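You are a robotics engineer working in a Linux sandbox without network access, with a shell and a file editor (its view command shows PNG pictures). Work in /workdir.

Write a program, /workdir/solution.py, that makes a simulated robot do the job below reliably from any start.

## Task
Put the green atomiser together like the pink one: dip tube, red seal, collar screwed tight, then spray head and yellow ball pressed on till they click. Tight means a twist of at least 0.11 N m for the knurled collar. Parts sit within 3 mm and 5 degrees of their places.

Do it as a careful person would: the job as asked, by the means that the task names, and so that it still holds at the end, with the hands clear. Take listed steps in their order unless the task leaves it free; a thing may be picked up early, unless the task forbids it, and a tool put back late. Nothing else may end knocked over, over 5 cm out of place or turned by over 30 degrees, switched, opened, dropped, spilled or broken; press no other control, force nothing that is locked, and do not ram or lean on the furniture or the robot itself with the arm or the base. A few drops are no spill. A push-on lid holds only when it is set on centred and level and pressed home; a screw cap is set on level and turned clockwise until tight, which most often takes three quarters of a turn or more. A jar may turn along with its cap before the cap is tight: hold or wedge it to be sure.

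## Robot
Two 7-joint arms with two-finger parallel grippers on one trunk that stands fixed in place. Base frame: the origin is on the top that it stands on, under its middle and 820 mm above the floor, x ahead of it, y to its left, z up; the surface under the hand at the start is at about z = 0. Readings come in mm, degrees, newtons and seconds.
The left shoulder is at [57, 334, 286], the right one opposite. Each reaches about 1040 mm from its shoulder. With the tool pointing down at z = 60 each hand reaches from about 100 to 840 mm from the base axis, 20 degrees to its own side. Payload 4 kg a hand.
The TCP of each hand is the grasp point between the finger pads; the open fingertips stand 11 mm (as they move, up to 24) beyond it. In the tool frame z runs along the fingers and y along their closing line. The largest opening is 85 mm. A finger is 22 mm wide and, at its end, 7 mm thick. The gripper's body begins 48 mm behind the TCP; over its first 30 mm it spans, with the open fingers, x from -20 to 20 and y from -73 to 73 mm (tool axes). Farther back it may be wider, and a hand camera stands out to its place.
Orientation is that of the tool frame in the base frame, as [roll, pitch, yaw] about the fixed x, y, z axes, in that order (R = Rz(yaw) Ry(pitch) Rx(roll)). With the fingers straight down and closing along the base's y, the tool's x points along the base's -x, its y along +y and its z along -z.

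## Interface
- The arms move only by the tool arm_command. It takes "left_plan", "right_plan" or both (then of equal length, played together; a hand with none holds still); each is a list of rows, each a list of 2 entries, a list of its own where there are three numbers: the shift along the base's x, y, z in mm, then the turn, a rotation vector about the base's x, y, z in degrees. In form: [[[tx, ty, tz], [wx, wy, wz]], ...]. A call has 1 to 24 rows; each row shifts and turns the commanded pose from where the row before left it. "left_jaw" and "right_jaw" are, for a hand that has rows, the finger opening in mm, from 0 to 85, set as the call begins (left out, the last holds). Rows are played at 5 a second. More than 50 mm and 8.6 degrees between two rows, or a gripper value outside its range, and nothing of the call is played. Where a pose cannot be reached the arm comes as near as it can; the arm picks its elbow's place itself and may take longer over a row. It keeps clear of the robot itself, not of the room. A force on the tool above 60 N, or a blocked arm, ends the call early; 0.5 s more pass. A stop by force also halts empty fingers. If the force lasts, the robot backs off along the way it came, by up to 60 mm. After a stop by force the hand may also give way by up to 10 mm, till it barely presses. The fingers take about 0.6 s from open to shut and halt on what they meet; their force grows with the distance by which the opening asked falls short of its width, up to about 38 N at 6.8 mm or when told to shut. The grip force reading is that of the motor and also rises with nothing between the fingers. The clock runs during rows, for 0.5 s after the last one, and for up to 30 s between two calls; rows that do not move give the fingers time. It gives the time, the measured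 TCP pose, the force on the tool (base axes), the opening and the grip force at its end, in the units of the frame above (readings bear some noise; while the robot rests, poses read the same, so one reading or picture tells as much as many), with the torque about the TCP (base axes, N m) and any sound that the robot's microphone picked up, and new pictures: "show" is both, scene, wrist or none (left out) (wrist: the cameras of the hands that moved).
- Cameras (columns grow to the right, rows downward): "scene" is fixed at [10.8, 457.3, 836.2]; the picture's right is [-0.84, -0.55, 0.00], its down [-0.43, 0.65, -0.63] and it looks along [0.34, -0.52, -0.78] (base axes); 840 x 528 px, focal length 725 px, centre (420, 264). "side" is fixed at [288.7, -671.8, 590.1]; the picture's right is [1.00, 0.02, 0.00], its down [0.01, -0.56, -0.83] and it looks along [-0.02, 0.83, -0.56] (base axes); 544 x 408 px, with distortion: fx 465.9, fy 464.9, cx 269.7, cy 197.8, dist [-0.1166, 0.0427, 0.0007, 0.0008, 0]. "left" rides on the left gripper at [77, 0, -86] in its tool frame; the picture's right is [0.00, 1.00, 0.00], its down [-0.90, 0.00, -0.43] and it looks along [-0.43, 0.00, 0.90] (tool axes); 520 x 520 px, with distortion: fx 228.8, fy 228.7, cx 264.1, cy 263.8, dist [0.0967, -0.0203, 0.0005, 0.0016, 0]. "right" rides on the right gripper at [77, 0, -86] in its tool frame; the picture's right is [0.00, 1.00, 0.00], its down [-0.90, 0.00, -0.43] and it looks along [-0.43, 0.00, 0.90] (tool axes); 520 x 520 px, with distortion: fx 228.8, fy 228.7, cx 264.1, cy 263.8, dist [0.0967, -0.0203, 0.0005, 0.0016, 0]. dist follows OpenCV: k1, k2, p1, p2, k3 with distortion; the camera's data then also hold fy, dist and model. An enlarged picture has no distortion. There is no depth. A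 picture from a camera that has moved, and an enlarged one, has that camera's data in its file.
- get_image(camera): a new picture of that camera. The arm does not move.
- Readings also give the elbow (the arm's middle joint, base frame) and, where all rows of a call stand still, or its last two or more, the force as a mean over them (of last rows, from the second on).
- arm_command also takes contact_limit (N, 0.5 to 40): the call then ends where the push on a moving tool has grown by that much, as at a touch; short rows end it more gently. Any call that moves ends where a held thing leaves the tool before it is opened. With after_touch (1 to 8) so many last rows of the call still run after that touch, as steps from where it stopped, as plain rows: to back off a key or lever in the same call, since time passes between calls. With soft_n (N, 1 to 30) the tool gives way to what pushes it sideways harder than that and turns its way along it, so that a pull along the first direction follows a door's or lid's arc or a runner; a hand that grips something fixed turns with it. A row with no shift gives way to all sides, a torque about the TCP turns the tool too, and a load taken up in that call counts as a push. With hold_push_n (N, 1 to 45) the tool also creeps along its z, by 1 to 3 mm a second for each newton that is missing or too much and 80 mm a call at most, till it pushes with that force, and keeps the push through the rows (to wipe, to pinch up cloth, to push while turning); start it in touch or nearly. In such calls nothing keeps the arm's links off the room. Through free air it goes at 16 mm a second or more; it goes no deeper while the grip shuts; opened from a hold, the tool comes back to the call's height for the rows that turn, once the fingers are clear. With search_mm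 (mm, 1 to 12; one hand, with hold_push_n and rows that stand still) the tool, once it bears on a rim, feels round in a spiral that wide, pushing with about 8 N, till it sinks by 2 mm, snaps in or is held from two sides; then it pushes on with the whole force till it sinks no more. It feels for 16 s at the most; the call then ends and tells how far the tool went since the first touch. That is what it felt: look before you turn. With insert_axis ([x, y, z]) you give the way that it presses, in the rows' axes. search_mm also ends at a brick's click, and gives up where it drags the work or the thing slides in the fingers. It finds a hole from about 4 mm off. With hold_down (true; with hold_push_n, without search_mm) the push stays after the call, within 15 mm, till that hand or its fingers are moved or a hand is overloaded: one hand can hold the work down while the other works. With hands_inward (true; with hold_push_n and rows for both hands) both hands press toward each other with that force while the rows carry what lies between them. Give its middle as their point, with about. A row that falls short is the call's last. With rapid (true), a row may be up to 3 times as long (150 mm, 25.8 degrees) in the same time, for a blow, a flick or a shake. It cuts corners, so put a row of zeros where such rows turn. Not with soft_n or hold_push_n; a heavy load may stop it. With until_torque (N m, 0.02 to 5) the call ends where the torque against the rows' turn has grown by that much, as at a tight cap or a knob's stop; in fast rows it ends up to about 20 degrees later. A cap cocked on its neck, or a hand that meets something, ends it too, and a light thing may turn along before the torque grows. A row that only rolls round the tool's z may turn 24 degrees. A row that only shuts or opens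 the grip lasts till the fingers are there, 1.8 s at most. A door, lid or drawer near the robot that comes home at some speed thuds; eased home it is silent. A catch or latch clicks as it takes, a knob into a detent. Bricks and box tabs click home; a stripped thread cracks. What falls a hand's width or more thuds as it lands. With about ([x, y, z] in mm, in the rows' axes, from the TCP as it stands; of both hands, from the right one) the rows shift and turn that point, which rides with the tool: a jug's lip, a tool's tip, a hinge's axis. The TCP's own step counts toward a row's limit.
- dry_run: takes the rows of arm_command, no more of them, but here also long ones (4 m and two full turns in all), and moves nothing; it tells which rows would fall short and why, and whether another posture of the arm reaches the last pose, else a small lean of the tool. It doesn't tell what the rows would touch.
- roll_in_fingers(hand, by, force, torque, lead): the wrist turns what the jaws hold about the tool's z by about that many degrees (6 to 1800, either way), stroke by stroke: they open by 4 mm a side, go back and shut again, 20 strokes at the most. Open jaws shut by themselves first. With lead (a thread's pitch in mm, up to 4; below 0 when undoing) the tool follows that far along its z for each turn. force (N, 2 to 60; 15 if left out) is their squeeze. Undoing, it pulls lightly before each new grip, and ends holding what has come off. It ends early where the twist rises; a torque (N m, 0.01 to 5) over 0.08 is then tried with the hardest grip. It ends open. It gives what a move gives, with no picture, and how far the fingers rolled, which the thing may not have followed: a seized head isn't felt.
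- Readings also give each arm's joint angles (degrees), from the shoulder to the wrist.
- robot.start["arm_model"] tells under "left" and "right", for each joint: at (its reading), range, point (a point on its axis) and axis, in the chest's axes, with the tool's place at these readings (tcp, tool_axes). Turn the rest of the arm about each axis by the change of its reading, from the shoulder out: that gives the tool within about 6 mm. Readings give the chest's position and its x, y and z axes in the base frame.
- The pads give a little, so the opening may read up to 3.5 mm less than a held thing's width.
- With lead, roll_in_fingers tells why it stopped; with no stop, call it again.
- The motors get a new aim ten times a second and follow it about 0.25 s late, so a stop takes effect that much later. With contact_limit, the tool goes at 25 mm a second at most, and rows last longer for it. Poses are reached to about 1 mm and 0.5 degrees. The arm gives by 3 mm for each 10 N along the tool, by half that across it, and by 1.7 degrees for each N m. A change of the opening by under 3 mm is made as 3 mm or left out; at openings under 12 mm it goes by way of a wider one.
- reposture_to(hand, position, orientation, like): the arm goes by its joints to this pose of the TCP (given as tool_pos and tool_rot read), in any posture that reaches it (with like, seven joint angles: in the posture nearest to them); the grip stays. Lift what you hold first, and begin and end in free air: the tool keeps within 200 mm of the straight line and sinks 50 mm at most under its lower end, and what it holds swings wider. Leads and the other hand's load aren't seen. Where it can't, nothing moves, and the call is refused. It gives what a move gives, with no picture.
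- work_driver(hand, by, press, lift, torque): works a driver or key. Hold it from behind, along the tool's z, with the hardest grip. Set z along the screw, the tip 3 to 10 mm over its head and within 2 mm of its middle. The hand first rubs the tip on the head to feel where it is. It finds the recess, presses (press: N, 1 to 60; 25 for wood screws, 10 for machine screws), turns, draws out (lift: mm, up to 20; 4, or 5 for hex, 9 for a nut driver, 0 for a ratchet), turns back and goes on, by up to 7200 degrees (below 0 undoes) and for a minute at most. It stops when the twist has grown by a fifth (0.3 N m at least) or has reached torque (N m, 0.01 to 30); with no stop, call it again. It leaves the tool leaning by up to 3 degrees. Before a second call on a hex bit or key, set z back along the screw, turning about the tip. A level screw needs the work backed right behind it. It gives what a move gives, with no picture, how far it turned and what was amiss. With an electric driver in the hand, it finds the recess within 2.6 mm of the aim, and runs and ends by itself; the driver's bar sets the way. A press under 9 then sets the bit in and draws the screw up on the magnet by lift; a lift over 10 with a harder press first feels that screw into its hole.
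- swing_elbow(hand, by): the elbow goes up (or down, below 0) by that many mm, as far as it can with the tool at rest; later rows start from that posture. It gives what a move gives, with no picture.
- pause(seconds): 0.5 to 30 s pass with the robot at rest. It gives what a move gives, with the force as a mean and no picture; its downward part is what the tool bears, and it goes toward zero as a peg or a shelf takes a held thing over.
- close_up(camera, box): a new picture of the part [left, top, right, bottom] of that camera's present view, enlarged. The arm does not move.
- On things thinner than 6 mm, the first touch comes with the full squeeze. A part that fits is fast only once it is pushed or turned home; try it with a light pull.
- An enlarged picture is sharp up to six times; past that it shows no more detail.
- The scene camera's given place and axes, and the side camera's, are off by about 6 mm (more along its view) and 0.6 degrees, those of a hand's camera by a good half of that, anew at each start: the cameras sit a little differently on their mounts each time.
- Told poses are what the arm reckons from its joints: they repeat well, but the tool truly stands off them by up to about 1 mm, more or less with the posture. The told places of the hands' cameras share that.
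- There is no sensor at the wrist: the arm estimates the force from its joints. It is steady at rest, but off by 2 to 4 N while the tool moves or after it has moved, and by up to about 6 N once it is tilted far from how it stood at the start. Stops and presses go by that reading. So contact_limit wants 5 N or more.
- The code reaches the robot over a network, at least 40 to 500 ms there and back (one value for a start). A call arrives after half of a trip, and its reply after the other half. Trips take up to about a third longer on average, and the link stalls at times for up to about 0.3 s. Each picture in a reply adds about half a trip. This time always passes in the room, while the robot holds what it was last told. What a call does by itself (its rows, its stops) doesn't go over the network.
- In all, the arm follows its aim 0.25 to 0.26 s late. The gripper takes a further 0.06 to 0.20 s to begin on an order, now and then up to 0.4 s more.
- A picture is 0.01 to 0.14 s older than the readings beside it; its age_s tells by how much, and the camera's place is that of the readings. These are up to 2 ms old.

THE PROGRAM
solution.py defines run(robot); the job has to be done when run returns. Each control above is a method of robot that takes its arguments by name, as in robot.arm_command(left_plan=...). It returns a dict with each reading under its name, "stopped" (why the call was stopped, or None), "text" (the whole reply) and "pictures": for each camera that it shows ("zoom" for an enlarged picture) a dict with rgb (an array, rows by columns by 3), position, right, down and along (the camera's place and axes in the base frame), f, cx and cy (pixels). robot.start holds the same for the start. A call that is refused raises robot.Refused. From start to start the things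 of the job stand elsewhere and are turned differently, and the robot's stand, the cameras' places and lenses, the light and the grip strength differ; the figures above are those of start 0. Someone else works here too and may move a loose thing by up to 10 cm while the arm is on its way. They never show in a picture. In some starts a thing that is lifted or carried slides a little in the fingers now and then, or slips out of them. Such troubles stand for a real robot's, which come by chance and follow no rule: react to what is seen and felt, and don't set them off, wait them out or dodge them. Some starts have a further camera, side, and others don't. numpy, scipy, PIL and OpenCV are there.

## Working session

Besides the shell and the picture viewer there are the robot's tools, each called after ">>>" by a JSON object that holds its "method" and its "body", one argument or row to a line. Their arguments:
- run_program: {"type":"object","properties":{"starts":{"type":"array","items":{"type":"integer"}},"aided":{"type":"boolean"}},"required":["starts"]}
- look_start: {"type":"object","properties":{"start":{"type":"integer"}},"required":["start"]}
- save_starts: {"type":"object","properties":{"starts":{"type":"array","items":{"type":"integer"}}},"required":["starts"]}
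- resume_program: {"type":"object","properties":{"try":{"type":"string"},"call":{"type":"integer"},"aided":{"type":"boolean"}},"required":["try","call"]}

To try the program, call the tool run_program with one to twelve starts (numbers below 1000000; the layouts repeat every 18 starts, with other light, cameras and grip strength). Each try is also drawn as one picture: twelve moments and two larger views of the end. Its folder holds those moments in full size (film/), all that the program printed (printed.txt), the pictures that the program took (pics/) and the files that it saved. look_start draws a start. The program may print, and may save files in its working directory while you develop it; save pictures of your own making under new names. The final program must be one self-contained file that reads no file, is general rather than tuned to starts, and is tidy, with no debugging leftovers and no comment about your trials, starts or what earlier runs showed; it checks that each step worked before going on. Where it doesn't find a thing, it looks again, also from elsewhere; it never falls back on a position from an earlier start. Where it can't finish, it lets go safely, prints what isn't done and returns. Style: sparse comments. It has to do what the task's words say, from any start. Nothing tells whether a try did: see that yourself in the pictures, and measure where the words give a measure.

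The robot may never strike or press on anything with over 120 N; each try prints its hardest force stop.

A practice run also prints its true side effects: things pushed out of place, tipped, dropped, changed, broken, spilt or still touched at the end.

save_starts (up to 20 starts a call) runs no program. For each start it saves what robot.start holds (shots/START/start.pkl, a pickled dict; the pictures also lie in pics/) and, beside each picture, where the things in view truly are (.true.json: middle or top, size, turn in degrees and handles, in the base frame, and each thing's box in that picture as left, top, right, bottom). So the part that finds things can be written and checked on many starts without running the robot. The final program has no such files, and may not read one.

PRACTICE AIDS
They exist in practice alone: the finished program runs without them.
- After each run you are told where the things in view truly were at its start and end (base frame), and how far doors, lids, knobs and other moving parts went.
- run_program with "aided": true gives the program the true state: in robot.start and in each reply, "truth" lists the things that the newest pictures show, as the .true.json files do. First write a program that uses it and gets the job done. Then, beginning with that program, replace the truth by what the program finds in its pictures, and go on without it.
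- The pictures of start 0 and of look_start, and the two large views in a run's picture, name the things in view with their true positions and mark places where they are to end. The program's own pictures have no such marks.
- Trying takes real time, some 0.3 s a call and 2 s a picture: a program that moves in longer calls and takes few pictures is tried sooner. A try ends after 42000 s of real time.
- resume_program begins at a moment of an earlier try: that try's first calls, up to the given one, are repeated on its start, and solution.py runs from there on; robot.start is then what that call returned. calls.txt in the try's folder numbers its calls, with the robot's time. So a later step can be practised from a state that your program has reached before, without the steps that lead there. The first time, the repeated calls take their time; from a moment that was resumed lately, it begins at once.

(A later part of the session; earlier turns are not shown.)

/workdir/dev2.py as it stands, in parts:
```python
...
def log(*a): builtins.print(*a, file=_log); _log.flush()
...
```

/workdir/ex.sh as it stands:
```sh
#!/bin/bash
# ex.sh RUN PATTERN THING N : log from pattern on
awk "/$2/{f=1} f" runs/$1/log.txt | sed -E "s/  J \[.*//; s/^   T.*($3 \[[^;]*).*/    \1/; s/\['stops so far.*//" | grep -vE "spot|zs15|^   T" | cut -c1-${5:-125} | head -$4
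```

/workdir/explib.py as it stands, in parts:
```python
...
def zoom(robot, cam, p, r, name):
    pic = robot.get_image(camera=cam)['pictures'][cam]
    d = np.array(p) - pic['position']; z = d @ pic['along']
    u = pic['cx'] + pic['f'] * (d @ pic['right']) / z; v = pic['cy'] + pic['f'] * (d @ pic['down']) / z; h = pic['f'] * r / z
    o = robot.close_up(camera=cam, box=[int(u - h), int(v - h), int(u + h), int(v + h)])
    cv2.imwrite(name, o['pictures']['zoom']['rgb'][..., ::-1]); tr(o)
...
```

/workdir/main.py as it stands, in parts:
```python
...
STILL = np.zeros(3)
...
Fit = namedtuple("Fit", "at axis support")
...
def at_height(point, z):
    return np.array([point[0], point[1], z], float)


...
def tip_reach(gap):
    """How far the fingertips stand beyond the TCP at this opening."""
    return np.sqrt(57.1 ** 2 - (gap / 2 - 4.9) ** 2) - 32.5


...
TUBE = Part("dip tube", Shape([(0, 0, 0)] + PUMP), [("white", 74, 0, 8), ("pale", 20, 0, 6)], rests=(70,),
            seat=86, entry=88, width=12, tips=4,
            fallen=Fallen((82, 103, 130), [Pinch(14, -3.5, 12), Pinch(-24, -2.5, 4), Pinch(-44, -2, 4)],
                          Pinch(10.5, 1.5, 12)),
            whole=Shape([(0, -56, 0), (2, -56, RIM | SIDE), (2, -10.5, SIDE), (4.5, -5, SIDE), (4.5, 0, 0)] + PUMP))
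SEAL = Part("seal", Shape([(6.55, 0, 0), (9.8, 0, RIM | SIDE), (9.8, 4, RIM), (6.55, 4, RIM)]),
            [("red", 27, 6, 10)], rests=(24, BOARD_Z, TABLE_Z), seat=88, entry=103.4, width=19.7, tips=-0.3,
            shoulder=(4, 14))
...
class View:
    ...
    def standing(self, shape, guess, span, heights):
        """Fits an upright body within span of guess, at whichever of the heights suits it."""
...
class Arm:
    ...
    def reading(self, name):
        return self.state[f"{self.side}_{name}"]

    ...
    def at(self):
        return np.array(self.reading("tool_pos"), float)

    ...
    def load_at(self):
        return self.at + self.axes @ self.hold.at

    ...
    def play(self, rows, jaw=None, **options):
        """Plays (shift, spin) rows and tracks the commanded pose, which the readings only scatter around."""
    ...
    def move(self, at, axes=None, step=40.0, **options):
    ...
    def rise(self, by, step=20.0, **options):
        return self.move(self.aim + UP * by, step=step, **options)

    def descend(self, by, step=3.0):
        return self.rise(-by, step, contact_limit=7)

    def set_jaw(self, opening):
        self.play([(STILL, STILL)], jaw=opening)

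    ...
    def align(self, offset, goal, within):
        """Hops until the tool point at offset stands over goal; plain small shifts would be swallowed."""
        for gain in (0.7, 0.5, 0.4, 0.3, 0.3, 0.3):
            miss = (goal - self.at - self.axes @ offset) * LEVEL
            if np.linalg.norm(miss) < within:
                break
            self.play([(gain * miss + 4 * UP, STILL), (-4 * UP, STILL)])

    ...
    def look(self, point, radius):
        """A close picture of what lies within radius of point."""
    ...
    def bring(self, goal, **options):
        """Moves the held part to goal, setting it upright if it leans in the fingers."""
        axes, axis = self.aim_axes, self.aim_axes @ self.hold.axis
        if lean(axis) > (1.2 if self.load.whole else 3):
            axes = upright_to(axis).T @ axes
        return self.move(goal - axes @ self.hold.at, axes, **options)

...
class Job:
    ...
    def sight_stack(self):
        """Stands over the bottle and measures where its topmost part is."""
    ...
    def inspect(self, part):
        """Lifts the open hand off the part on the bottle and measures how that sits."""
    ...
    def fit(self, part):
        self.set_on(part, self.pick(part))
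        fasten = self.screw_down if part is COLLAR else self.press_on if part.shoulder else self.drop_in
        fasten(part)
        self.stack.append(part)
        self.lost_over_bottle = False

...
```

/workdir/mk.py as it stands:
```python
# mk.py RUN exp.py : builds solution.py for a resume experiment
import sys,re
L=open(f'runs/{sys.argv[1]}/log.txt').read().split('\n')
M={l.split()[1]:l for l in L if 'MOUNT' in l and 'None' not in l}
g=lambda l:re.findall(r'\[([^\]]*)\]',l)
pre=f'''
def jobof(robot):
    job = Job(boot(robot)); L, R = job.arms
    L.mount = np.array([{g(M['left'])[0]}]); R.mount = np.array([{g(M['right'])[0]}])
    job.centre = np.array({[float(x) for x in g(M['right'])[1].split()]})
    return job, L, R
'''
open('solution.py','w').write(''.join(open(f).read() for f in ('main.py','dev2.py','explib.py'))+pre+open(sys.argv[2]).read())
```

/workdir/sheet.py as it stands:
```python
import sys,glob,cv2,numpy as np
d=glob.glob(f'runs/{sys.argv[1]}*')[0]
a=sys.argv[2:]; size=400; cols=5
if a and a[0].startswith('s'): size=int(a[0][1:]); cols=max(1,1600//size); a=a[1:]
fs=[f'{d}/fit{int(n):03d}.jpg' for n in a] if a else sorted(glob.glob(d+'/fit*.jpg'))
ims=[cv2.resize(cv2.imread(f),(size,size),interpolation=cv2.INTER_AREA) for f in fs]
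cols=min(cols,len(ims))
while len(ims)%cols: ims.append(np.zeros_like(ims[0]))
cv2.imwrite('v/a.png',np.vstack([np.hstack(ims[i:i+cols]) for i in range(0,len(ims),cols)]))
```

```bash
cd /workdir && sed -n 176,186p runs/032_start4/log.txt | cut -c1-120; sed -n 116,123p runs/032_start4/calls.txt; cat > exp43.py <<'E'

def run(robot):
    job, L, R = jobof(robot); arm = job.arm = R
    job.stack.append(TUBE); job.heading = 180
    home = arm.aim.copy()
    for dz in (0, 0, -2, -2, 1, 1):
        arm.move(home, jaw=33.7)
        v = arm.look(at_height(home, 14), 40); fit = v.standing(SEAL.shape, at_height(home, 12), 16, (12,))
        if fit.support < 0.6: break
        arm.move(at_height(fit.at, home[2]))
        arm.align(STILL, fit.at, 0.4)
        home = arm.aim.copy()
        arm.descend(arm.at[2] - 12.5 - tip_reach(19.7), 5)
        if dz: arm.rise(dz)
        arm.set_jaw(0)
        arm.rise(20, step=10)
        arm.look(arm.at + arm.axes @ [0, 0, 22], 25)
        arm.rise(160, step=40)
        arm.move(arm.aim + [0, -80, 0]); arm.move(arm.aim + [0, 80, 0])
        arm.rise(-160, step=40)
        arm.look(arm.at + arm.axes @ [0, 0, 22], 25)
        arm.descend(18)
E
python3 mk.py 032_start4 exp43.py
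```

```text
   dry 0 0 True
#116 183s r  {'jaw': 33.7} [290.3, 146.7, 215.1] y-0 F [1, -1, -2] gap 33.6     J [54, 35, -17, 76, 10, 70, 108] [205, -
#117 190s r  {'cl': 7} [290.0, 146.5, 51.1] y-0 F [0, 0, -1] gap 33.6     J [56, 47, -14, 88, 14, 47, 104] [238, -80, 57
   T p tube [297, -31, 72] y85 t0; k seal [290, 146, 14] y-65 t0; collar [209, 230, 21] y-83 t0; y head [297, -116, 26] 
   fit v31 seal [289.39 145.6   11.92] tool [ 0.68 -1.04 39.17] lean [-0.  0.] sup 0.99 zs15
   fit v31 seal [289.34 145.6   12.  ] tool [ 0.72 -1.04 39.1 ] lean [0. 0.] sup 0.99 zs0
#119 191s r   [290.0, 146.4, 50.9] y-0 F [-1, 0, -2] gap 33.6     J [56, 47, -14, 88, 14, 47, 104] [238, -80, 574]
#120 192s r   [289.7, 145.8, 51.1] y-0 F [-1, 1, -2] gap 33.6     J [56, 47, -14, 88, 14, 47, 104] [238, -80, 574]
#121 193s r  {'cl': 7} [289.5, 145.8, 36.6] y-0 F [1, -1, -2] gap 33.6     J [56, 48, -14, 88, 15, 45, 104] [241, -74, 5
#122 194s r  {'jaw': 17.7} [289.5, 145.9, 36.9] y-0 F [1, -1, -1] gap 18.4     J [56, 48, -14, 88, 15, 45, 104] [241, -7
#123 195s r   [289.7, 145.6, 56.8] y-0 F [1, -2, -4] gap 17.6     J [55, 46, -15, 88, 15, 48, 104] [238, -83, 577]
116 182.6 s arm_command
117 189.7 s arm_command
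118 189.8 s close_up
119 190.8 s arm_command
120 191.8 s arm_command
121 192.9 s arm_command
122 194.1 s arm_command
123 195.1 s arm_command
```

>>> {"method": "resume_program", "body": {
  "try": "032_start4",
  "call": 120,
  "aided": true
}}

```text
start 4: the program ran to its end; ended at 208 s after 18 calls; force stops 0; side effects: none; picture: runs/036_start4/film.png
truly, at the start (base frame, mm): dip tube middle [325.0, 194.0, 56.0], turned -83.0 degrees; neck seal middle [291.0, 266.0, 26.0], turned -83.0 degrees; knurled collar middle [209.0, 230.0, 21.0], turned -83.0 degrees; spray head middle [297.0, -116.0, 26.0], turned -83.0 degrees; squeeze ball middle [263.0, -195.0, 36.0], turned -83.0 degrees; toothbrush charger plug middle [666.0, -130.0, 260.0], turned -83.0 degrees; nail lamp button middle [545.0, -70.0, 109.0], slid to -0.0 (shut 0.0, open 3.0); nail lamp plug middle [641.0, 68.0, 260.0], turned -83.0 degrees; nail lamp middle [518.0, -18.0, 53.0], turned -83.0 degrees; finished pink atomiser middle [367.0, -178.0, 92.0], turned -83.0 degrees; toothbrush charger cord middle [649.0, -119.0, 85.0]; battery charger plug middle [685.0, -284.0, 260.0], turned -83.0 degrees; wax warmer plug middle [616.0, 266.0, 260.0], turned -83.0 degrees; green atomiser bottle middle [298.0, -31.0, 49.0], turned -83.0 degrees; curling wand cord middle [561.0, -241.0, 49.0]; nail lamp cord middle [626.0, 74.0, 81.0]
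truly, at the end (base frame, mm): dip tube middle [297.0, -31.0, 72.0], turned 85.0 degrees; neck seal middle [306.0, 133.0, 14.0], turned -59.0 degrees; knurled collar middle [209.0, 230.0, 21.0], turned -83.0 degrees; spray head middle [297.0, -116.0, 26.0], turned -83.0 degrees; squeeze ball middle [263.0, -195.0, 36.0], turned -83.0 degrees; wax heat dial middle [395.0, 178.0, 40.0], turned to 0.0 degrees (shut 0.0, open 140.0); atomiser work board middle [284.0, 38.0, 35.0], turned -83.0 degrees; green atomiser bottle middle [298.0, -31.0, 49.0], turned -83.0 degrees; wax warmer middle [482.0, 189.0, 38.0], turned -83.0 degrees; roller heater switch middle [403.0, 330.0, 28.0], turned to -0.0 degrees (shut 0.0, open 50.0); ultrasonic cleaner lid middle [414.0, 654.0, 99.0], turned to -0.0 degrees (shut 0.0, open 100.0); hot roller middle [287.0, 497.0, 30.0], turned 97.0 degrees; hair dryer switch middle [287.0, 440.0, 48.0], turned to -0.0 degrees (shut 0.0, open 50.0); roller heater lid middle [463.0, 413.0, 102.0], turned to -0.0 degrees (shut 0.0, open 95.0); cleaner start button middle [349.0, 596.0, 25.0], slid to -0.0 (shut 0.0, open 3.0); hair dryer cord middle [493.0, 565.0, 56.0]
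truly, parts that move: nail lamp button slides from 0 (shut) to 3 (open) mm: -0 at the start, -0 to -0 on the way, -0 at the end; ultrasonic cleaner lid turns from 0 (shut) to 100 (open) degrees: -0 at the start, -0 to -0 on the way, -0 at the end; hair dryer switch turns from 0 (shut) to 50 (open) degrees: -0 at the start, -0 to -0 on the way, -0 at the end; roller heater lid turns from 0 (shut) to 95 (open) degrees: -0 at the start, -0 to -0 on the way, -0 at the end; cleaner start button slides from 0 (shut) to 3 (open) mm: -0 at the start, -0 to -0 on the way, -0 at the end; lavender oil bottle pump slides from 0 (shut) to 14 (open) mm: -0 at the start, -0 to -0 on the way, -0 at the end; wax heat dial turns from 0 (shut) to 140 (open) degrees: 0 at the start, 0 to 0 on the way, 0 at the end; curling wand switch turns from 0 (shut) to 50 (open) degrees: -0 at the start, -0 to -0 on the way, -0 at the end
```

```bash
cd /workdir && ./ex.sh 036_start4 "" "k seal" 110 110 | grep -v "fit v"
```

```text
#1 194s r  {'jaw': 33.7} [289.4, 145.7, 51.0] y-0 F [-1, 1, -2] gap 33.6   
    k seal [290, 146, 14] y-65 t0
#3 195s r   [289.4, 145.7, 51.0] y-0 F [-1, 1, -2] gap 33.6   
#4 196s r  {'cl': 7} [288.9, 145.6, 36.3] y-0 F [0, 0, -1] gap 33.6   
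#5 197s r  {'jaw': 0.0} [289.1, 145.6, 36.9] y-0 F [0, 0, 0] gap 9.2   
#6 198s r   [289.7, 145.4, 57.0] y-0 F [1, -2, -3] gap 9.2   
    k seal [290, 146, 34] y-65 t0
#8 200s r   [289.4, 146.0, 216.8] y-0 F [0, 0, -1] gap 0.0 stopped in row 4 (right hand): the held thing left 
#9 201s r   [290.2, 66.3, 216.5] y-0 F [0, 1, -3] gap 0.0   
#10 203s r   [289.9, 145.6, 216.6] y-0 F [0, 0, -3] gap 0.0   
#11 204s r   [289.6, 145.6, 56.5] y-0 F [0, 0, -1] gap 0.0   
    k seal [292, 144, 14] y-58 t0
#13 206s r  {'cl': 7} [289.0, 145.3, 39.4] y-0 F [0, -1, -1] gap 0.0   
#14 208s r  {'jaw': 33.7} [289.6, 144.9, 51.9] y-0 F [1, 0, -2] gap 34.0   
    k seal [306, 133, 14] y-59 t0
```

```bash
cd /workdir && cat > exp44.py <<'E'

def run(robot):
    job, L, R = jobof(robot); arm = job.arm = R
    job.stack.append(TUBE); job.heading = 180
    home = arm.aim.copy()
    def g(): log('   gripforce', arm.reading('grip_force'))
    for dz, jaw in ((0, 0), (-3, 0), (-3, 12), (-3, 14.5)):
        arm.move(home, jaw=33.7)
        v = arm.look(at_height(home, 14), 40); fit = v.standing(SEAL.shape, at_height(home, 12), 20, (12,))
        if fit.support < 0.6: break
        arm.move(at_height(fit.at, home[2]))
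        arm.align(STILL, fit.at, 0.4)
        home = arm.aim.copy()
        arm.descend(arm.at[2] - 12.5 - tip_reach(19.7), 5)
        if dz: arm.rise(dz)
        arm.set_jaw(jaw); g()
        arm.move(at_height(arm.aim, 46), step=3); g()
        arm.look(arm.at + arm.axes @ [0, 0, 22], 20)
        arm.play([(STILL, STILL)] * 20); g()
        arm.look(arm.at + arm.axes @ [0, 0, 22], 20)
        for step in (5, 10, 20):
            if arm.gap < 3: break
            arm.rise(40, step=step); arm.rise(-40, step=step); g()
        arm.look(arm.at + arm.axes @ [0, 0, 22], 20)
        if arm.gap > 3: arm.descend(8)
E
python3 mk.py 032_start4 exp44.py
```

```text
(no output)
```

>>> {"method": "resume_program", "body": {
  "try": "032_start4",
  "call": 120,
  "aided": true
}}

```text
start 4: the program ran to its end; ended at 285 s after 79 calls; force stops 0; side effects: none; picture: runs/037_start4/film.png
truly, at the start (base frame, mm): dip tube middle [325.0, 194.0, 56.0], turned -83.0 degrees; neck seal middle [291.0, 266.0, 26.0], turned -83.0 degrees; knurled collar middle [209.0, 230.0, 21.0], turned -83.0 degrees; spray head middle [297.0, -116.0, 26.0], turned -83.0 degrees; squeeze ball middle [263.0, -195.0, 36.0], turned -83.0 degrees; toothbrush charger plug middle [666.0, -130.0, 260.0], turned -83.0 degrees; nail lamp button middle [545.0, -70.0, 109.0], slid to -0.0 (shut 0.0, open 3.0); nail lamp plug middle [641.0, 68.0, 260.0], turned -83.0 degrees; nail lamp middle [518.0, -18.0, 53.0], turned -83.0 degrees; finished pink atomiser middle [367.0, -178.0, 92.0], turned -83.0 degrees; toothbrush charger cord middle [649.0, -119.0, 85.0]; battery charger plug middle [685.0, -284.0, 260.0], turned -83.0 degrees; wax warmer plug middle [616.0,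 266.0, 260.0], turned -83.0 degrees; green atomiser bottle middle [298.0, -31.0, 49.0], turned -83.0 degrees; curling wand cord middle [561.0, -241.0, 49.0]; nail lamp cord middle [626.0, 74.0, 81.0]
truly, at the end (base frame, mm): dip tube middle [297.0, -31.0, 72.0], turned 85.0 degrees; neck seal middle [289.0, 145.0, 13.0], turned -75.0 degrees; knurled collar middle [209.0, 230.0, 21.0], turned -83.0 degrees; spray head middle [297.0, -116.0, 26.0], turned -83.0 degrees; squeeze ball middle [263.0, -195.0, 36.0], turned -83.0 degrees; atomiser work board middle [284.0, 38.0, 35.0], turned -83.0 degrees; wax heat dial middle [395.0, 178.0, 40.0], turned to 0.0 degrees (shut 0.0, open 140.0); green atomiser bottle middle [298.0, -31.0, 49.0], turned -83.0 degrees; wax warmer middle [482.0, 189.0, 38.0], turned -83.0 degrees; roller heater switch middle [403.0, 330.0, 28.0], turned to -0.0 degrees (shut 0.0, open 50.0); ultrasonic cleaner lid middle [414.0, 654.0, 99.0], turned to -0.0 degrees (shut 0.0, open 100.0); hot roller middle [287.0, 497.0, 30.0], turned 97.0 degrees; hair dryer switch middle [287.0, 440.0, 48.0], turned to -0.0 degrees (shut 0.0, open 50.0); roller heater lid middle [463.0, 413.0, 102.0], turned to -0.0 degrees (shut 0.0, open 95.0); cleaner start button middle [349.0, 596.0, 25.0], slid to -0.0 (shut 0.0, open 3.0); hair dryer cord middle [493.0, 565.0, 56.0]
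truly, parts that move: nail lamp button slides from 0 (shut) to 3 (open) mm: -0 at the start, -0 to -0 on the way, -0 at the end; wax heat dial turns from 0 (shut) to 140 (open) degrees: 0 at the start, 0 to 0 on the way, 0 at the end; roller heater switch turns from 0 (shut) to 50 (open) degrees: -0 at the start, -0 to -0 on the way, -0 at the end; ultrasonic cleaner lid turns from 0 (shut) to 100 (open) degrees: -0 at the start, -0 to -0 on the way, -0 at the end; hair dryer switch turns from 0 (shut) to 50 (open) degrees: -0 at the start, -0 to -0 on the way, -0 at the end; roller heater lid turns from 0 (shut) to 95 (open) degrees: -0 at the start, -0 to -0 on the way, -0 at the end; cleaner start button slides from 0 (shut) to 3 (open) mm: -0 at the start, -0 to -0 on the way, -0 at the end
```

```bash
cd /workdir && R=$(ls runs | tail -1); echo $R; ./ex.sh $R "" "k seal" 130 100 | grep -v "fit v"; python3 sheet.py $R s260
```

```text
037_start4
#1 194s r  {'jaw': 33.7} [289.4, 145.7, 51.0] y-0 F [-1, 1, -2] gap 33.6   
    k seal [290, 146, 14] y-65 t0
#3 195s r   [289.4, 145.7, 51.0] y-0 F [-1, 1, -2] gap 33.6   
#4 196s r  {'cl': 7} [289.7, 146.0, 36.4] y-0 F [0, 0, -1] gap 33.6   
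#5 197s r  {'jaw': 0.0} [289.1, 146.0, 37.3] y-0 F [-1, -2, 2] gap 9.2   
   gripforce 42.0
#6 198s r   [289.6, 145.7, 45.9] y-0 F [0, -1, -2] gap 9.2   
   gripforce 42.3
    k seal [290, 146, 23] y-65 t6
#8 203s r   [289.5, 145.7, 45.5] y-0 F [0, 0, -2] gap 9.2   
   gripforce 41.9
    k seal [290, 146, 23] y-66 t5
#10 206s r   [289.2, 145.9, 86.1] y-0 F [0, -1, -3] gap 9.2   
#11 208s r   [289.7, 145.8, 45.4] y-0 F [0, 0, 0] gap 9.2   
   gripforce 42.2
#12 209s r   [289.4, 145.5, 86.6] y-0 F [0, 0, -4] gap 9.2   
#13 210s r   [289.2, 145.8, 45.8] y-0 F [1, 0, -1] gap 9.2   
   gripforce 42.0
#14 211s r   [289.3, 145.8, 86.1] y-0 F [1, -1, -2] gap 9.2   
#15 212s r   [289.5, 145.7, 45.3] y-0 F [0, -3, -1] gap 9.2   
   gripforce 42.0
    k seal [290, 146, 23] y-66 t5
#17 214s r  {'cl': 7} [289.6, 145.8, 37.4] y-0 F [0, -3, -1] gap 9.2   
#18 215s r  {'jaw': 33.7} [289.4, 145.9, 51.0] y-0 F [1, -2, -2] gap 34.0   
    k seal [290, 145, 14] y-69 t0
#20 216s r   [289.4, 145.9, 50.8] y-0 F [1, -2, -2] gap 34.0   
#21 217s r  {'cl': 7} [289.7, 145.8, 37.1] y-0 F [1, -2, -2] gap 34.0   
#22 218s r   [289.7, 146.0, 35.3] y-0 F [-1, -2, 1] gap 34.4   
#23 219s r  {'jaw': 0.0} [289.7, 147.0, 36.8] y-0 F [-2, -1, 3] gap 9.2   
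   gripforce 41.9
#24 220s r   [289.6, 145.8, 46.0] y-0 F [-1, -2, -2] gap 9.2   
   gripforce 41.8
    k seal [290, 146, 24] y-70 t0
#26 225s r   [289.5, 145.8, 45.8] y-0 F [-1, -2, -2] gap 9.2   
   gripforce 42.0
    k seal [290, 146, 23] y-70 t0
#28 227s r   [289.8, 145.2, 86.0] y-0 F [0, 0, -1] gap 9.2   
#29 229s r   [290.1, 145.5, 45.7] y-0 F [1, -1, -1] gap 9.2   
   gripforce 41.6
#30 231s r   [289.5, 146.0, 86.7] y-0 F [1, -4, -2] gap 9.2   
#31 232s r   [289.7, 146.1, 45.8] y-0 F [0, -2, -1] gap 9.2   
   gripforce 41.5
#32 233s r   [289.7, 145.6, 86.2] y-0 F [0, -1, -1] gap 9.2   
#33 234s r   [290.2, 145.8, 45.7] y-0 F [0, 0, -2] gap 9.2   
   gripforce 41.6
    k seal [290, 146, 23] y-70 t0
#35 235s r  {'cl': 7} [290.1, 145.9, 38.0] y-0 F [1, 0, -3] gap 9.2   
#36 237s r  {'jaw': 33.7} [289.5, 145.3, 51.3] y-0 F [0, 0, -5] gap 34.0   
    k seal [290, 145, 14] y-71 t0
#38 238s r   [289.5, 145.3, 51.2] y-0 F [0, 0, -4] gap 34.0   
#39 238s r   [289.9, 145.9, 51.0] y-0 F [1, 0, -2] gap 34.0   
#40 240s r   [290.9, 145.8, 51.0] y-0 F [1, 0, -1] gap 34.0   
#41 240s r   [289.7, 144.9, 50.8] y-0 F [2, -1, 0] gap 34.0   
#42 241s r   [289.9, 144.8, 51.0] y-0 F [1, -1, 0] gap 34.0   
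#43 242s r   [290.2, 145.1, 51.2] y-0 F [1, -2, -1] gap 34.0   
#44 244s r  {'cl': 7} [290.6, 145.6, 36.7] y-0 F [0, 0, -2] gap 34.0   
#45 244s r   [290.7, 145.9, 35.3] y-0 F [0, -2, 2] gap 34.4   
#46 246s r  {'jaw': 12.0} [290.7, 145.0, 36.4] y-0 F [1, -4, 5] gap 10.8   
   gripforce 7.3
#47 248s r   [290.1, 145.3, 46.0] y-0 F [-1, -1, -3] gap 10.8   
   gripforce 7.8
    k seal [289, 145, 24] y-73 t1
#49 252s r   [290.1, 145.3, 45.9] y-0 F [-1, -1, -3] gap 10.8   
   gripforce 7.7
    k seal [289, 145, 24] y-73 t1
#51 254s r   [290.1, 145.8, 86.2] y-0 F [0, 2, -2] gap 10.8   
#52 257s r   [290.5, 145.5, 45.8] y-0 F [0, -1, -1] gap 10.8   
   gripforce 8.2
#53 258s r   [290.1, 145.5, 86.3] y-0 F [1, -1, -2] gap 10.8   
#54 259s r   [290.2, 145.4, 45.5] y-0 F [1, 1, 0] gap 10.8   
   gripforce 8.0
#55 260s r   [290.2, 145.3, 85.4] y-0 F [0, 2, -4] gap 10.8   
#56 262s r   [289.8, 146.1, 45.5] y-0 F [0, -1, -1] gap 12.0 stopped in row 2 (right hand): the held
   gripforce 0.0
    k seal [289, 143, 14] y-75 t0
#58 263s r  {'cl': 7} [289.8, 146.9, 38.9] y-0 F [-2, 0, 4] gap 12.0   
#59 264s r  {'jaw': 33.7} [289.9, 145.7, 50.6] y-0 F [0, -1, -2] gap 34.4   
    k seal [289, 143, 14] y-75 t0
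#61 265s r   [288.7, 143.8, 50.8] y-0 F [0, 0, -1] gap 34.4   
#62 266s r  {'cl': 7} [288.8, 144.5, 36.7] y-0 F [0, 0, 0] gap 34.4   
#63 267s r   [288.7, 144.5, 35.3] y-0 F [0, 0, 1] gap 34.4   
#64 268s r  {'jaw': 14.5} [289.0, 144.9, 36.4] y-0 F [1, -1, 3] gap 15.2   
   gripforce 2.4
#65 269s r   [288.7, 144.1, 46.3] y-0 F [0, 0, -2] gap 14.4   
   gripforce 0.1
    k seal [289, 145, 14] y-75 t0
#67 274s r   [288.7, 144.1, 46.1] y-0 F [0, 0, -1] gap 14.4   
   gripforce 0.0
    k seal [289, 145, 14] y-75 t0
#69 276s r   [288.7, 144.5, 86.0] y-0 F [1, -1, -3] gap 14.4   
#70 279s r   [288.7, 144.4, 46.0] y-0 F [1, 0, 0] gap 14.4   
   gripforce 0.0
#71 280s r   [289.2, 143.8, 86.1] y-0 F [2, -2, -1] gap 14.4   
#72 281s r   [288.9, 144.2, 45.8] y-0 F [2, 0, 0] gap 14.4   
   gripforce 0.1
#73 282s r   [288.6, 143.6, 85.9] y-0 F [2, 0, -2] gap 14.4   
#74 283s r   [288.8, 143.5, 45.7] y-0 F [0, 0, 0] gap 14.4   
   gripforce 0.0
    k seal [289, 145, 14] y-75 t0
#76 285s r  {'cl': 7} [289.5, 144.2, 38.8] y-0 F [1, -2, 5] gap 14.4   
```

View /workdir/v/a.png

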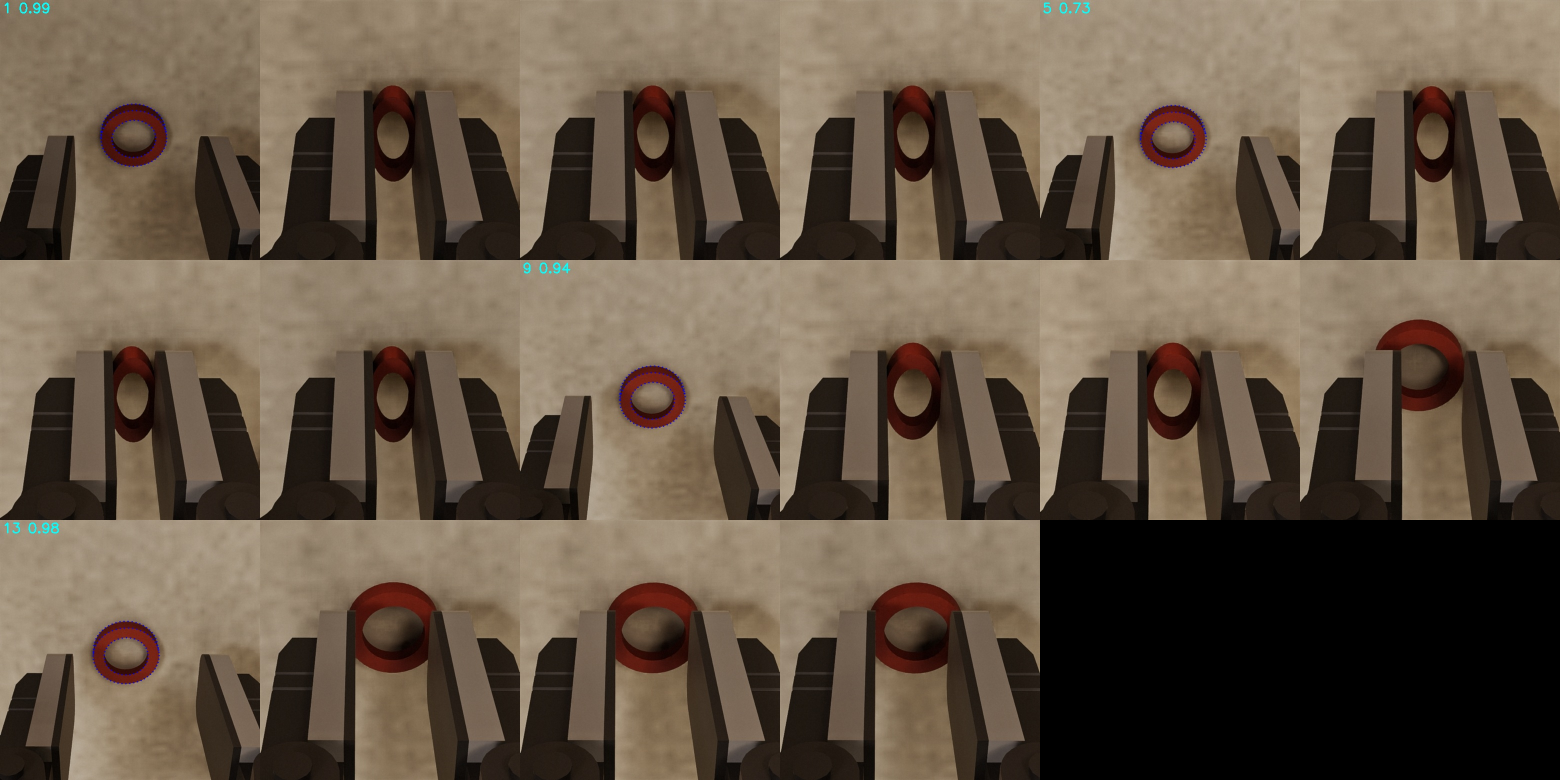

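```bash
cd /workdir && cat > exp45.py <<'E'

def run(robot):
    job, L, R = jobof(robot); arm = job.arm = R
    job.stack.append(TUBE); job.heading = 180
    home = arm.aim.copy()
    v = arm.look(at_height(home, 14), 32); fit = v.standing(SEAL.shape, at_height(home, 12), 8, (12,))
    arm.align(STILL, fit.at, 0.4)
    arm.descend(arm.at[2] - 10 - tip_reach(19.7), 5)
    arm.set_jaw(0)
    in_plane = arm.axes * [1, 0, 1]
    arm.hold = Fit((fit.at - arm.at) @ in_plane, fit.axis @ in_plane, 1.0)
    log("hold", arm.hold); arm.load = SEAL._replace(width=arm.gap)
    arm.move(at_height(arm.aim, 215), step=10)
    arm.move(at_height(job.centre, 215), step=10)
    goal = job.sight_stack()
    arm.bring(at_height(goal, 127), step=10)
    arm.look(arm.load_at, 25)
    arm.bring(at_height(goal, 119))
    arm.align(arm.hold.at, goal, 0.4)
    arm.descend(arm.load_at[2] - 86); log('load', arm.load_at)
    arm.look(arm.load_at, 25)
    zoom(robot, 'scene', arm.load_at, 40, 'z1.jpg')
    arm.load = None
    arm.set_jaw(23)
    arm.look(arm.load_at, 25)
    arm.set_jaw(34)
    job.inspect(SEAL)
E
python3 mk.py 032_start4 exp45.py
```

```text
(no output)
```

>>> {"method": "resume_program", "body": {
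  "try": "032_start4",
  "call": 120,
  "aided": true
}}

```text
start 4: the program crashed; ended at 206 s after 10 calls; force stops 0; side effects: none; picture: runs/038_start4/film.png
truly, at the start (base frame, mm): dip tube middle [325.0, 194.0, 56.0], turned -83.0 degrees; neck seal middle [291.0, 266.0, 26.0], turned -83.0 degrees; knurled collar middle [209.0, 230.0, 21.0], turned -83.0 degrees; spray head middle [297.0, -116.0, 26.0], turned -83.0 degrees; squeeze ball middle [263.0, -195.0, 36.0], turned -83.0 degrees; toothbrush charger plug middle [666.0, -130.0, 260.0], turned -83.0 degrees; nail lamp button middle [545.0, -70.0, 109.0], slid to -0.0 (shut 0.0, open 3.0); nail lamp plug middle [641.0, 68.0, 260.0], turned -83.0 degrees; nail lamp middle [518.0, -18.0, 53.0], turned -83.0 degrees; finished pink atomiser middle [367.0, -178.0, 92.0], turned -83.0 degrees; toothbrush charger cord middle [649.0, -119.0, 85.0]; battery charger plug middle [685.0, -284.0, 260.0], turned -83.0 degrees; wax warmer plug middle [616.0, 266.0, 260.0], turned -83.0 degrees; green atomiser bottle middle [298.0, -31.0, 49.0], turned -83.0 degrees; curling wand cord middle [561.0, -241.0, 49.0]; nail lamp cord middle [626.0, 74.0, 81.0]
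truly, at the end (base frame, mm): dip tube middle [297.0, -31.0, 72.0], turned 85.0 degrees; neck seal middle [469.0, -99.0, 14.0], turned 29.0 degrees; knurled collar middle [209.0, 230.0, 21.0], turned -83.0 degrees; spray head middle [297.0, -116.0, 26.0], turned -83.0 degrees; squeeze ball middle [263.0, -195.0, 36.0], turned -83.0 degrees; green atomiser bottle middle [298.0, -31.0, 49.0], turned -83.0 degrees; atomiser work board middle [284.0, 38.0, 35.0], turned -83.0 degrees; finished pink atomiser middle [367.0, -178.0, 92.0], turned -83.0 degrees; ultrasonic cleaner lid middle [414.0, 654.0, 99.0], turned to -0.0 degrees (shut 0.0, open 100.0); hot roller middle [287.0, 497.0, 30.0], turned 97.0 degrees; hair dryer switch middle [287.0, 440.0, 48.0], turned to -0.0 degrees (shut 0.0, open 50.0); roller heater lid middle [463.0, 413.0, 102.0], turned to -0.0 degrees (shut 0.0, open 95.0); cleaner start button middle [349.0, 596.0, 25.0], slid to -0.0 (shut 0.0, open 3.0); nail lamp button middle [545.0, -70.0, 109.0], slid to -0.0 (shut 0.0, open 3.0); wax heat dial middle [395.0, 178.0, 40.0], turned to 0.0 degrees (shut 0.0, open 140.0); nail lamp middle [518.0, -18.0, 53.0], turned -83.0 degrees
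truly, parts that move: nail lamp button slides from 0 (shut) to 3 (open) mm: -0 at the start, -0 to -0 on the way, -0 at the end; wax heat dial turns from 0 (shut) to 140 (open) degrees: 0 at the start, 0 to 0 on the way, 0 at the end; roller heater switch turns from 0 (shut) to 50 (open) degrees: -0 at the start, -0 to -0 on the way, -0 at the end; ultrasonic cleaner lid turns from 0 (shut) to 100 (open) degrees: -0 at the start, -0 to -0 on the way, -0 at the end; hair dryer switch turns from 0 (shut) to 50 (open) degrees: -0 at the start, -0 to -0 on the way, -0 at the end; roller heater lid turns from 0 (shut) to 95 (open) degrees: -0 at the start, -0 to -0 on the way, -0 at the end; cleaner start button slides from 0 (shut) to 3 (open) mm: -0 at the start, -0 to -0 on the way, -0 at the end
Traceback (most recent call last):
  File "solution.py", line 1164, in run
    arm.bring(at_height(goal, 127), step=10)
    ~~~~~~~~~^^^^^^^^^^^^^^^^^^^^^^^^^^^^^^^
  File "solution.py", line 654, in bring
    return self.move(goal - axes @ self.hold.at, axes, **options)
           ~~~~~~~~~^^^^^^^^^^^^^^^^^^^^^^^^^^^^^^^^^^^^^^^^^^^^^
  File "solution.py", line 536, in move
    reply = self.play([(shift / count, spin / count)] * min(24, count - done), **options)
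  File "solution.py", line 522, in play
    raise Slipped(f"the {name} slipped out of the fingers")
<run_path>.Slipped: the seal slipped out of the fingers
```

```bash
cd /workdir && R=$(ls runs | tail -1); echo $R; ./ex.sh $R "" "k seal" 130 120; python3 sheet.py $R s320
```

```text
038_start4
    k seal [290, 146, 14] y-65 t0
   fit v1 seal [289.3  145.68  11.99] tool [ 0.17 -0.16 39.11] lean [0. 0.] sup 0.99 zs0
#2 195s r  {'cl': 7} [289.6, 146.2, 35.3] y-0 F [2, -1, -1] gap 33.6 TOUCH  
#3 196s r  {'jaw': 0.0} [289.8, 145.7, 36.8] y-0 F [1, -2, 0] gap 9.2   
hold Fit(at=array([ 0.55,  0.  , 24.81]), axis=array([-0.,  0., -1.]), support=1.0)
#4 200s r   [289.9, 145.7, 215.5] y-0 F [2, 0, -3] gap 9.2   
#5 204s r   [298.4, -31.2, 215.4] y-0 F [0, 0, -2] gap 9.2   
    k seal [298, -31, 192] y-67 t2
   fit v2 dip tube [297.4  -30.66  86.  ] tool [  1.22   0.08 129.4 ] lean [-0. -0.] sup 0.71 zs0
#7 206s r   [298.3, -30.8, 156.7] y-0 F [0, 0, -1] gap 0.0 stopped in row 7 (right hand): the held thing left the tool; 
```

```bash
cd /workdir && cat > exp46.py <<'E'

def run(robot):
    job, L, R = jobof(robot); arm = job.arm = R
    job.stack.append(TUBE); job.heading = 180
    home = arm.aim.copy()
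    for jaw in (0, 7, 0, 7, 9, 9):
        arm.move(at_height(home, 120), jaw=33.7)
        v = arm.look(at_height(home, 14), 60); fit = v.standing(SEAL.shape, at_height(home, 12), 40, (12,))
        if fit.support < 0.6: break
        arm.move(at_height(fit.at, 51))
        v = arm.look(fit.at, 30); fit = v.standing(SEAL.shape, fit.at, 6, (12,))
        arm.align(STILL, fit.at, 0.4)
        home = arm.aim.copy()
        arm.descend(arm.at[2] - 10 - tip_reach(19.7), 5)
        arm.set_jaw(jaw); log('   GF', arm.reading('grip_force'))
        for k in range(3):
            arm.move(at_height(arm.aim, 150), step=10)
            if arm.gap < max(3, jaw + 0.3) or arm.reading('grip_force') < 2: break
            arm.move(at_height(arm.aim, 50), step=10)
            if arm.gap < max(3, jaw + 0.3) or arm.reading('grip_force') < 2: break
            arm.look(arm.at + arm.axes @ [0, 0, 22], 20)
        else:
            arm.descend(12)
            arm.set_jaw(33.7)
E
python3 mk.py 032_start3 exp46.py; sed -n 172,181p runs/032_start3/log.txt | cut -c1-100
```

```text
   fit v29 seal [320.78  85.61  12.  ] tool [ -3.61   5.67 202.02] lean [-0. -0.] sup 0.98 zs0
   dry 0 0 True
#114 206s r  {'jaw': 33.7} [321.0, 86.4, 214.2] y-0 F [0, 1, 2] gap 34.1     J [20, 59, -88, 84, 59,
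#115 213s r  {'cl': 7} [320.8, 86.3, 51.0] y-0 F [1, 2, 0] gap 34.1     J [21, 71, -77, 95, 72, 76, 
   T p tube [321, -35, 72] y154 t0; k seal [320, 85, 14] y-63 t0; collar [236, 227, 21] y-84 t0; y h
   fit v30 seal [320.55  85.8   12.  ] tool [ 0.25 -0.5  39.  ] lean [-0.  0.] sup 0.99 zs15
   fit v30 seal [320.55  85.8   12.  ] tool [ 0.25 -0.5  39.  ] lean [-0.  0.] sup 0.99 zs0
#117 215s r   [321.0, 85.8, 51.0] y-0 F [2, 1, 0] gap 34.1     J [21, 71, -77, 95, 72, 76, 69] [434,
#118 216s r  {'cl': 7} [320.4, 85.8, 37.1] y-0 F [1, 3, 0] gap 34.1     J [21, 73, -77, 95, 73, 76, 
#119 218s r  {'jaw': 17.7} [320.4, 85.8, 37.0] y-0 F [1, 3, 0] gap 18.7     J [21, 73, -77, 95, 73, 
```

>>> {"method": "resume_program", "body": {
  "try": "032_start3",
  "call": 117,
  "aided": true
}}

```text
start 3: the program ran to its end; ended at 333 s after 91 calls; force stops 0; side effects: none; picture: runs/039_start3/film.png
truly, at the start (base frame, mm): dip tube middle [351.0, 189.0, 56.0], turned -84.0 degrees; neck seal middle [318.0, 261.0, 26.0], turned -84.0 degrees; knurled collar middle [236.0, 227.0, 21.0], turned -84.0 degrees; spray head middle [320.0, -121.0, 26.0], turned -84.0 degrees; squeeze ball middle [284.0, -199.0, 36.0], turned -84.0 degrees; wax warmer plug middle [643.0, 258.0, 260.0], turned -84.0 degrees; roller heater lid middle [492.0, 407.0, 102.0], turned to -0.0 degrees (shut 0.0, open 95.0); wax warmer cord middle [628.0, 267.0, 83.0]; roller heater plug middle [617.0, 486.0, 260.0], turned -84.0 degrees; wax heat dial middle [421.0, 172.0, 40.0], turned to 0.0 degrees (shut 0.0, open 140.0); wax warmer middle [508.0, 182.0, 38.0], turned -84.0 degrees; roller heater switch middle [431.0, 324.0, 28.0], turned to -0.0 degrees (shut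 0.0, open 50.0); nail lamp plug middle [665.0, 59.0, 260.0], turned -84.0 degrees; finished pink atomiser middle [388.0, -184.0, 92.0], turned -84.0 degrees; roller heater middle [492.0, 407.0, 35.0], turned -84.0 degrees; ring box middle [623.0, -168.0, 497.0], turned -82.0 degrees
truly, at the end (base frame, mm): dip tube middle [321.0, -35.0, 72.0], turned 154.0 degrees; neck seal middle [317.0, 95.0, 14.0], turned -105.0 degrees; knurled collar middle [236.0, 227.0, 21.0], turned -84.0 degrees; spray head middle [320.0, -121.0, 26.0], turned -84.0 degrees; squeeze ball middle [284.0, -199.0, 36.0], turned -84.0 degrees; atomiser work board middle [308.0, 34.0, 35.0], turned -84.0 degrees; wax heat dial middle [421.0, 172.0, 40.0], turned to 0.0 degrees (shut 0.0, open 140.0); green atomiser bottle middle [321.0, -35.0, 49.0], turned -83.0 degrees; wax warmer middle [508.0, 182.0, 38.0], turned -84.0 degrees; ultrasonic cleaner lid middle [446.0, 648.0, 99.0], turned to -0.0 degrees (shut 0.0, open 100.0); hot roller middle [316.0, 493.0, 30.0], turned 96.0 degrees; hair dryer switch middle [316.0, 435.0, 48.0], turned to -0.0 degrees (shut 0.0, open 50.0); cleaner start button middle [380.0, 590.0, 25.0], slid to -0.0 (shut 0.0, open 3.0); roller heater switch middle [431.0, 324.0, 28.0], turned to -0.0 degrees (shut 0.0, open 50.0); roller heater lid middle [492.0, 407.0, 102.0], turned to -0.0 degrees (shut 0.0, open 95.0); hair dryer middle [302.0, 400.0, 36.0], turned -84.0 degrees
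truly, parts that move: roller heater lid turns from 0 (shut) to 95 (open) degrees: -0 at the start, -0 to -0 on the way, -0 at the end; wax heat dial turns from 0 (shut) to 140 (open) degrees: 0 at the start, 0 to 0 on the way, 0 at the end; roller heater switch turns from 0 (shut) to 50 (open) degrees: -0 at the start, -0 to -0 on the way, -0 at the end; hair dryer switch turns from 0 (shut) to 50 (open) degrees: -0 at the start, -0 to -0 on the way, -0 at the end; nail lamp button slides from 0 (shut) to 3 (open) mm: -0 at the start, -0 to -0 on the way, -0 at the end; ring box lid turns from 0 (shut) to 115 (open) degrees: -0 at the start, -0 to -0 on the way, -0 at the end; ultrasonic cleaner lid turns from 0 (shut) to 100 (open) degrees: -0 at the start, -0 to -0 on the way, -0 at the end; cleaner start button slides from 0 (shut) to 3 (open) mm: -0 at the start, -0 to -0 on the way, -0 at the end
```

```bash
cd /workdir && R=$(ls runs | tail -1); echo $R; ./ex.sh $R "" "k seal" 200 100 | grep -vE "fit v|gap 3[34]" | sed -E 's/y-?0 F//'; python3 sheet.py $R s200
```

```text
039_start3
    k seal [320, 85, 14] y-63 t0
    k seal [320, 85, 14] y-63 t0
#9 227s r  {'jaw': 0.0} [320.5, 86.1, 36.2]  [0, 0, 6] gap 9.1   
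   GF 51.2
#10 230s r   [320.4, 85.6, 151.0]  [1, 0, 2] gap 9.1   
#11 233s r   [320.8, 85.4, 50.4]  [-2, 3, 2] gap 9.1   
    k seal [320, 85, 28] y-64 t0
#13 236s r   [320.7, 85.3, 150.6]  [0, 3, 0] gap 9.1   
#14 238s r   [320.6, 85.7, 57.9]  [2, 2, 1] gap 0.0 stopped in row 10 (right hand): the held th
    k seal [321, 101, 14] y78 t180
    k seal [321, 101, 14] y78 t180
#22 248s r  {'jaw': 7.0} [322.1, 101.3, 36.1]  [1, 2, 7] gap 9.6   
   GF 25.3
#23 251s r   [321.2, 100.7, 150.3]  [-1, 1, 0] gap 9.6   
#24 254s r   [321.1, 101.4, 50.1]  [0, 2, 1] gap 9.6   
    k seal [320, 101, 28] y75 t180
#26 257s r   [320.9, 101.0, 150.2]  [0, 4, 0] gap 9.6   
#27 260s r   [320.6, 100.8, 50.4]  [1, 3, 1] gap 9.6   
    k seal [320, 101, 28] y75 t180
#29 263s r   [321.2, 100.7, 150.5]  [1, 2, 0] gap 9.6   
#30 265s r   [320.7, 101.0, 50.2]  [-2, 2, 2] gap 9.6   
    k seal [320, 101, 28] y75 t180
#32 267s r  {'cl': 7} [321.2, 100.5, 38.2]  [-1, 1, 2] gap 9.6   
    k seal [320, 101, 14] y75 t180
    k seal [320, 101, 14] y75 t180
#44 279s r  {'jaw': 0.0} [320.5, 101.0, 36.6]  [0, 1, 6] gap 9.1   
   GF 50.7
#45 280s r   [320.4, 100.8, 71.9]  [1, 1, -1] gap 0.0 stopped in row 4 (right hand): the held th
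    k seal [319, 99, 14] y75 t180
    k seal [319, 99, 14] y75 t180
#57 293s r  {'jaw': 7.0} [319.6, 99.1, 36.4]  [0, 0, 5] gap 9.6   
   GF 24.3
#58 296s r   [319.3, 99.3, 149.2]  [0, 0, 1] gap 9.6   
#59 298s r   [319.3, 99.4, 49.4]  [-1, 1, 1] gap 9.6   
    k seal [319, 99, 28] y75 t179
#61 301s r   [319.1, 99.5, 149.9]  [0, 0, 1] gap 9.6   
#62 304s r   [319.8, 99.6, 49.5]  [0, 2, 0] gap 9.6   
    k seal [320, 99, 28] y75 t179
#64 307s r   [319.4, 99.2, 149.7]  [2, 2, 1] gap 9.6   
#65 309s r   [319.4, 99.8, 61.1]  [0, 1, 0] gap 6.8 stopped in row 9 (right hand): the held thin
    k seal [317, 93, 14] y-99 t0
    k seal [317, 93, 14] y-99 t0
#77 322s r  {'jaw': 9.0} [316.7, 94.7, 36.3]  [0, 3, 1] gap 9.1 stopped in row 1 (right hand): t
   GF 50.5
#78 323s r   [317.2, 94.5, 55.6]  [-1, 3, -1] gap 9.6 stopped in row 3 (right hand): the held th
    k seal [317, 95, 14] y-104 t0
    k seal [317, 95, 14] y-104 t0
#87 332s r  {'jaw': 9.0} [317.4, 94.8, 36.3]  [0, 1, 8] gap 9.1   
   GF 49.7
#88 333s r   [316.4, 94.8, 53.9]  [0, 4, 1] gap 9.1 stopped in row 3 (right hand): the held thin
```

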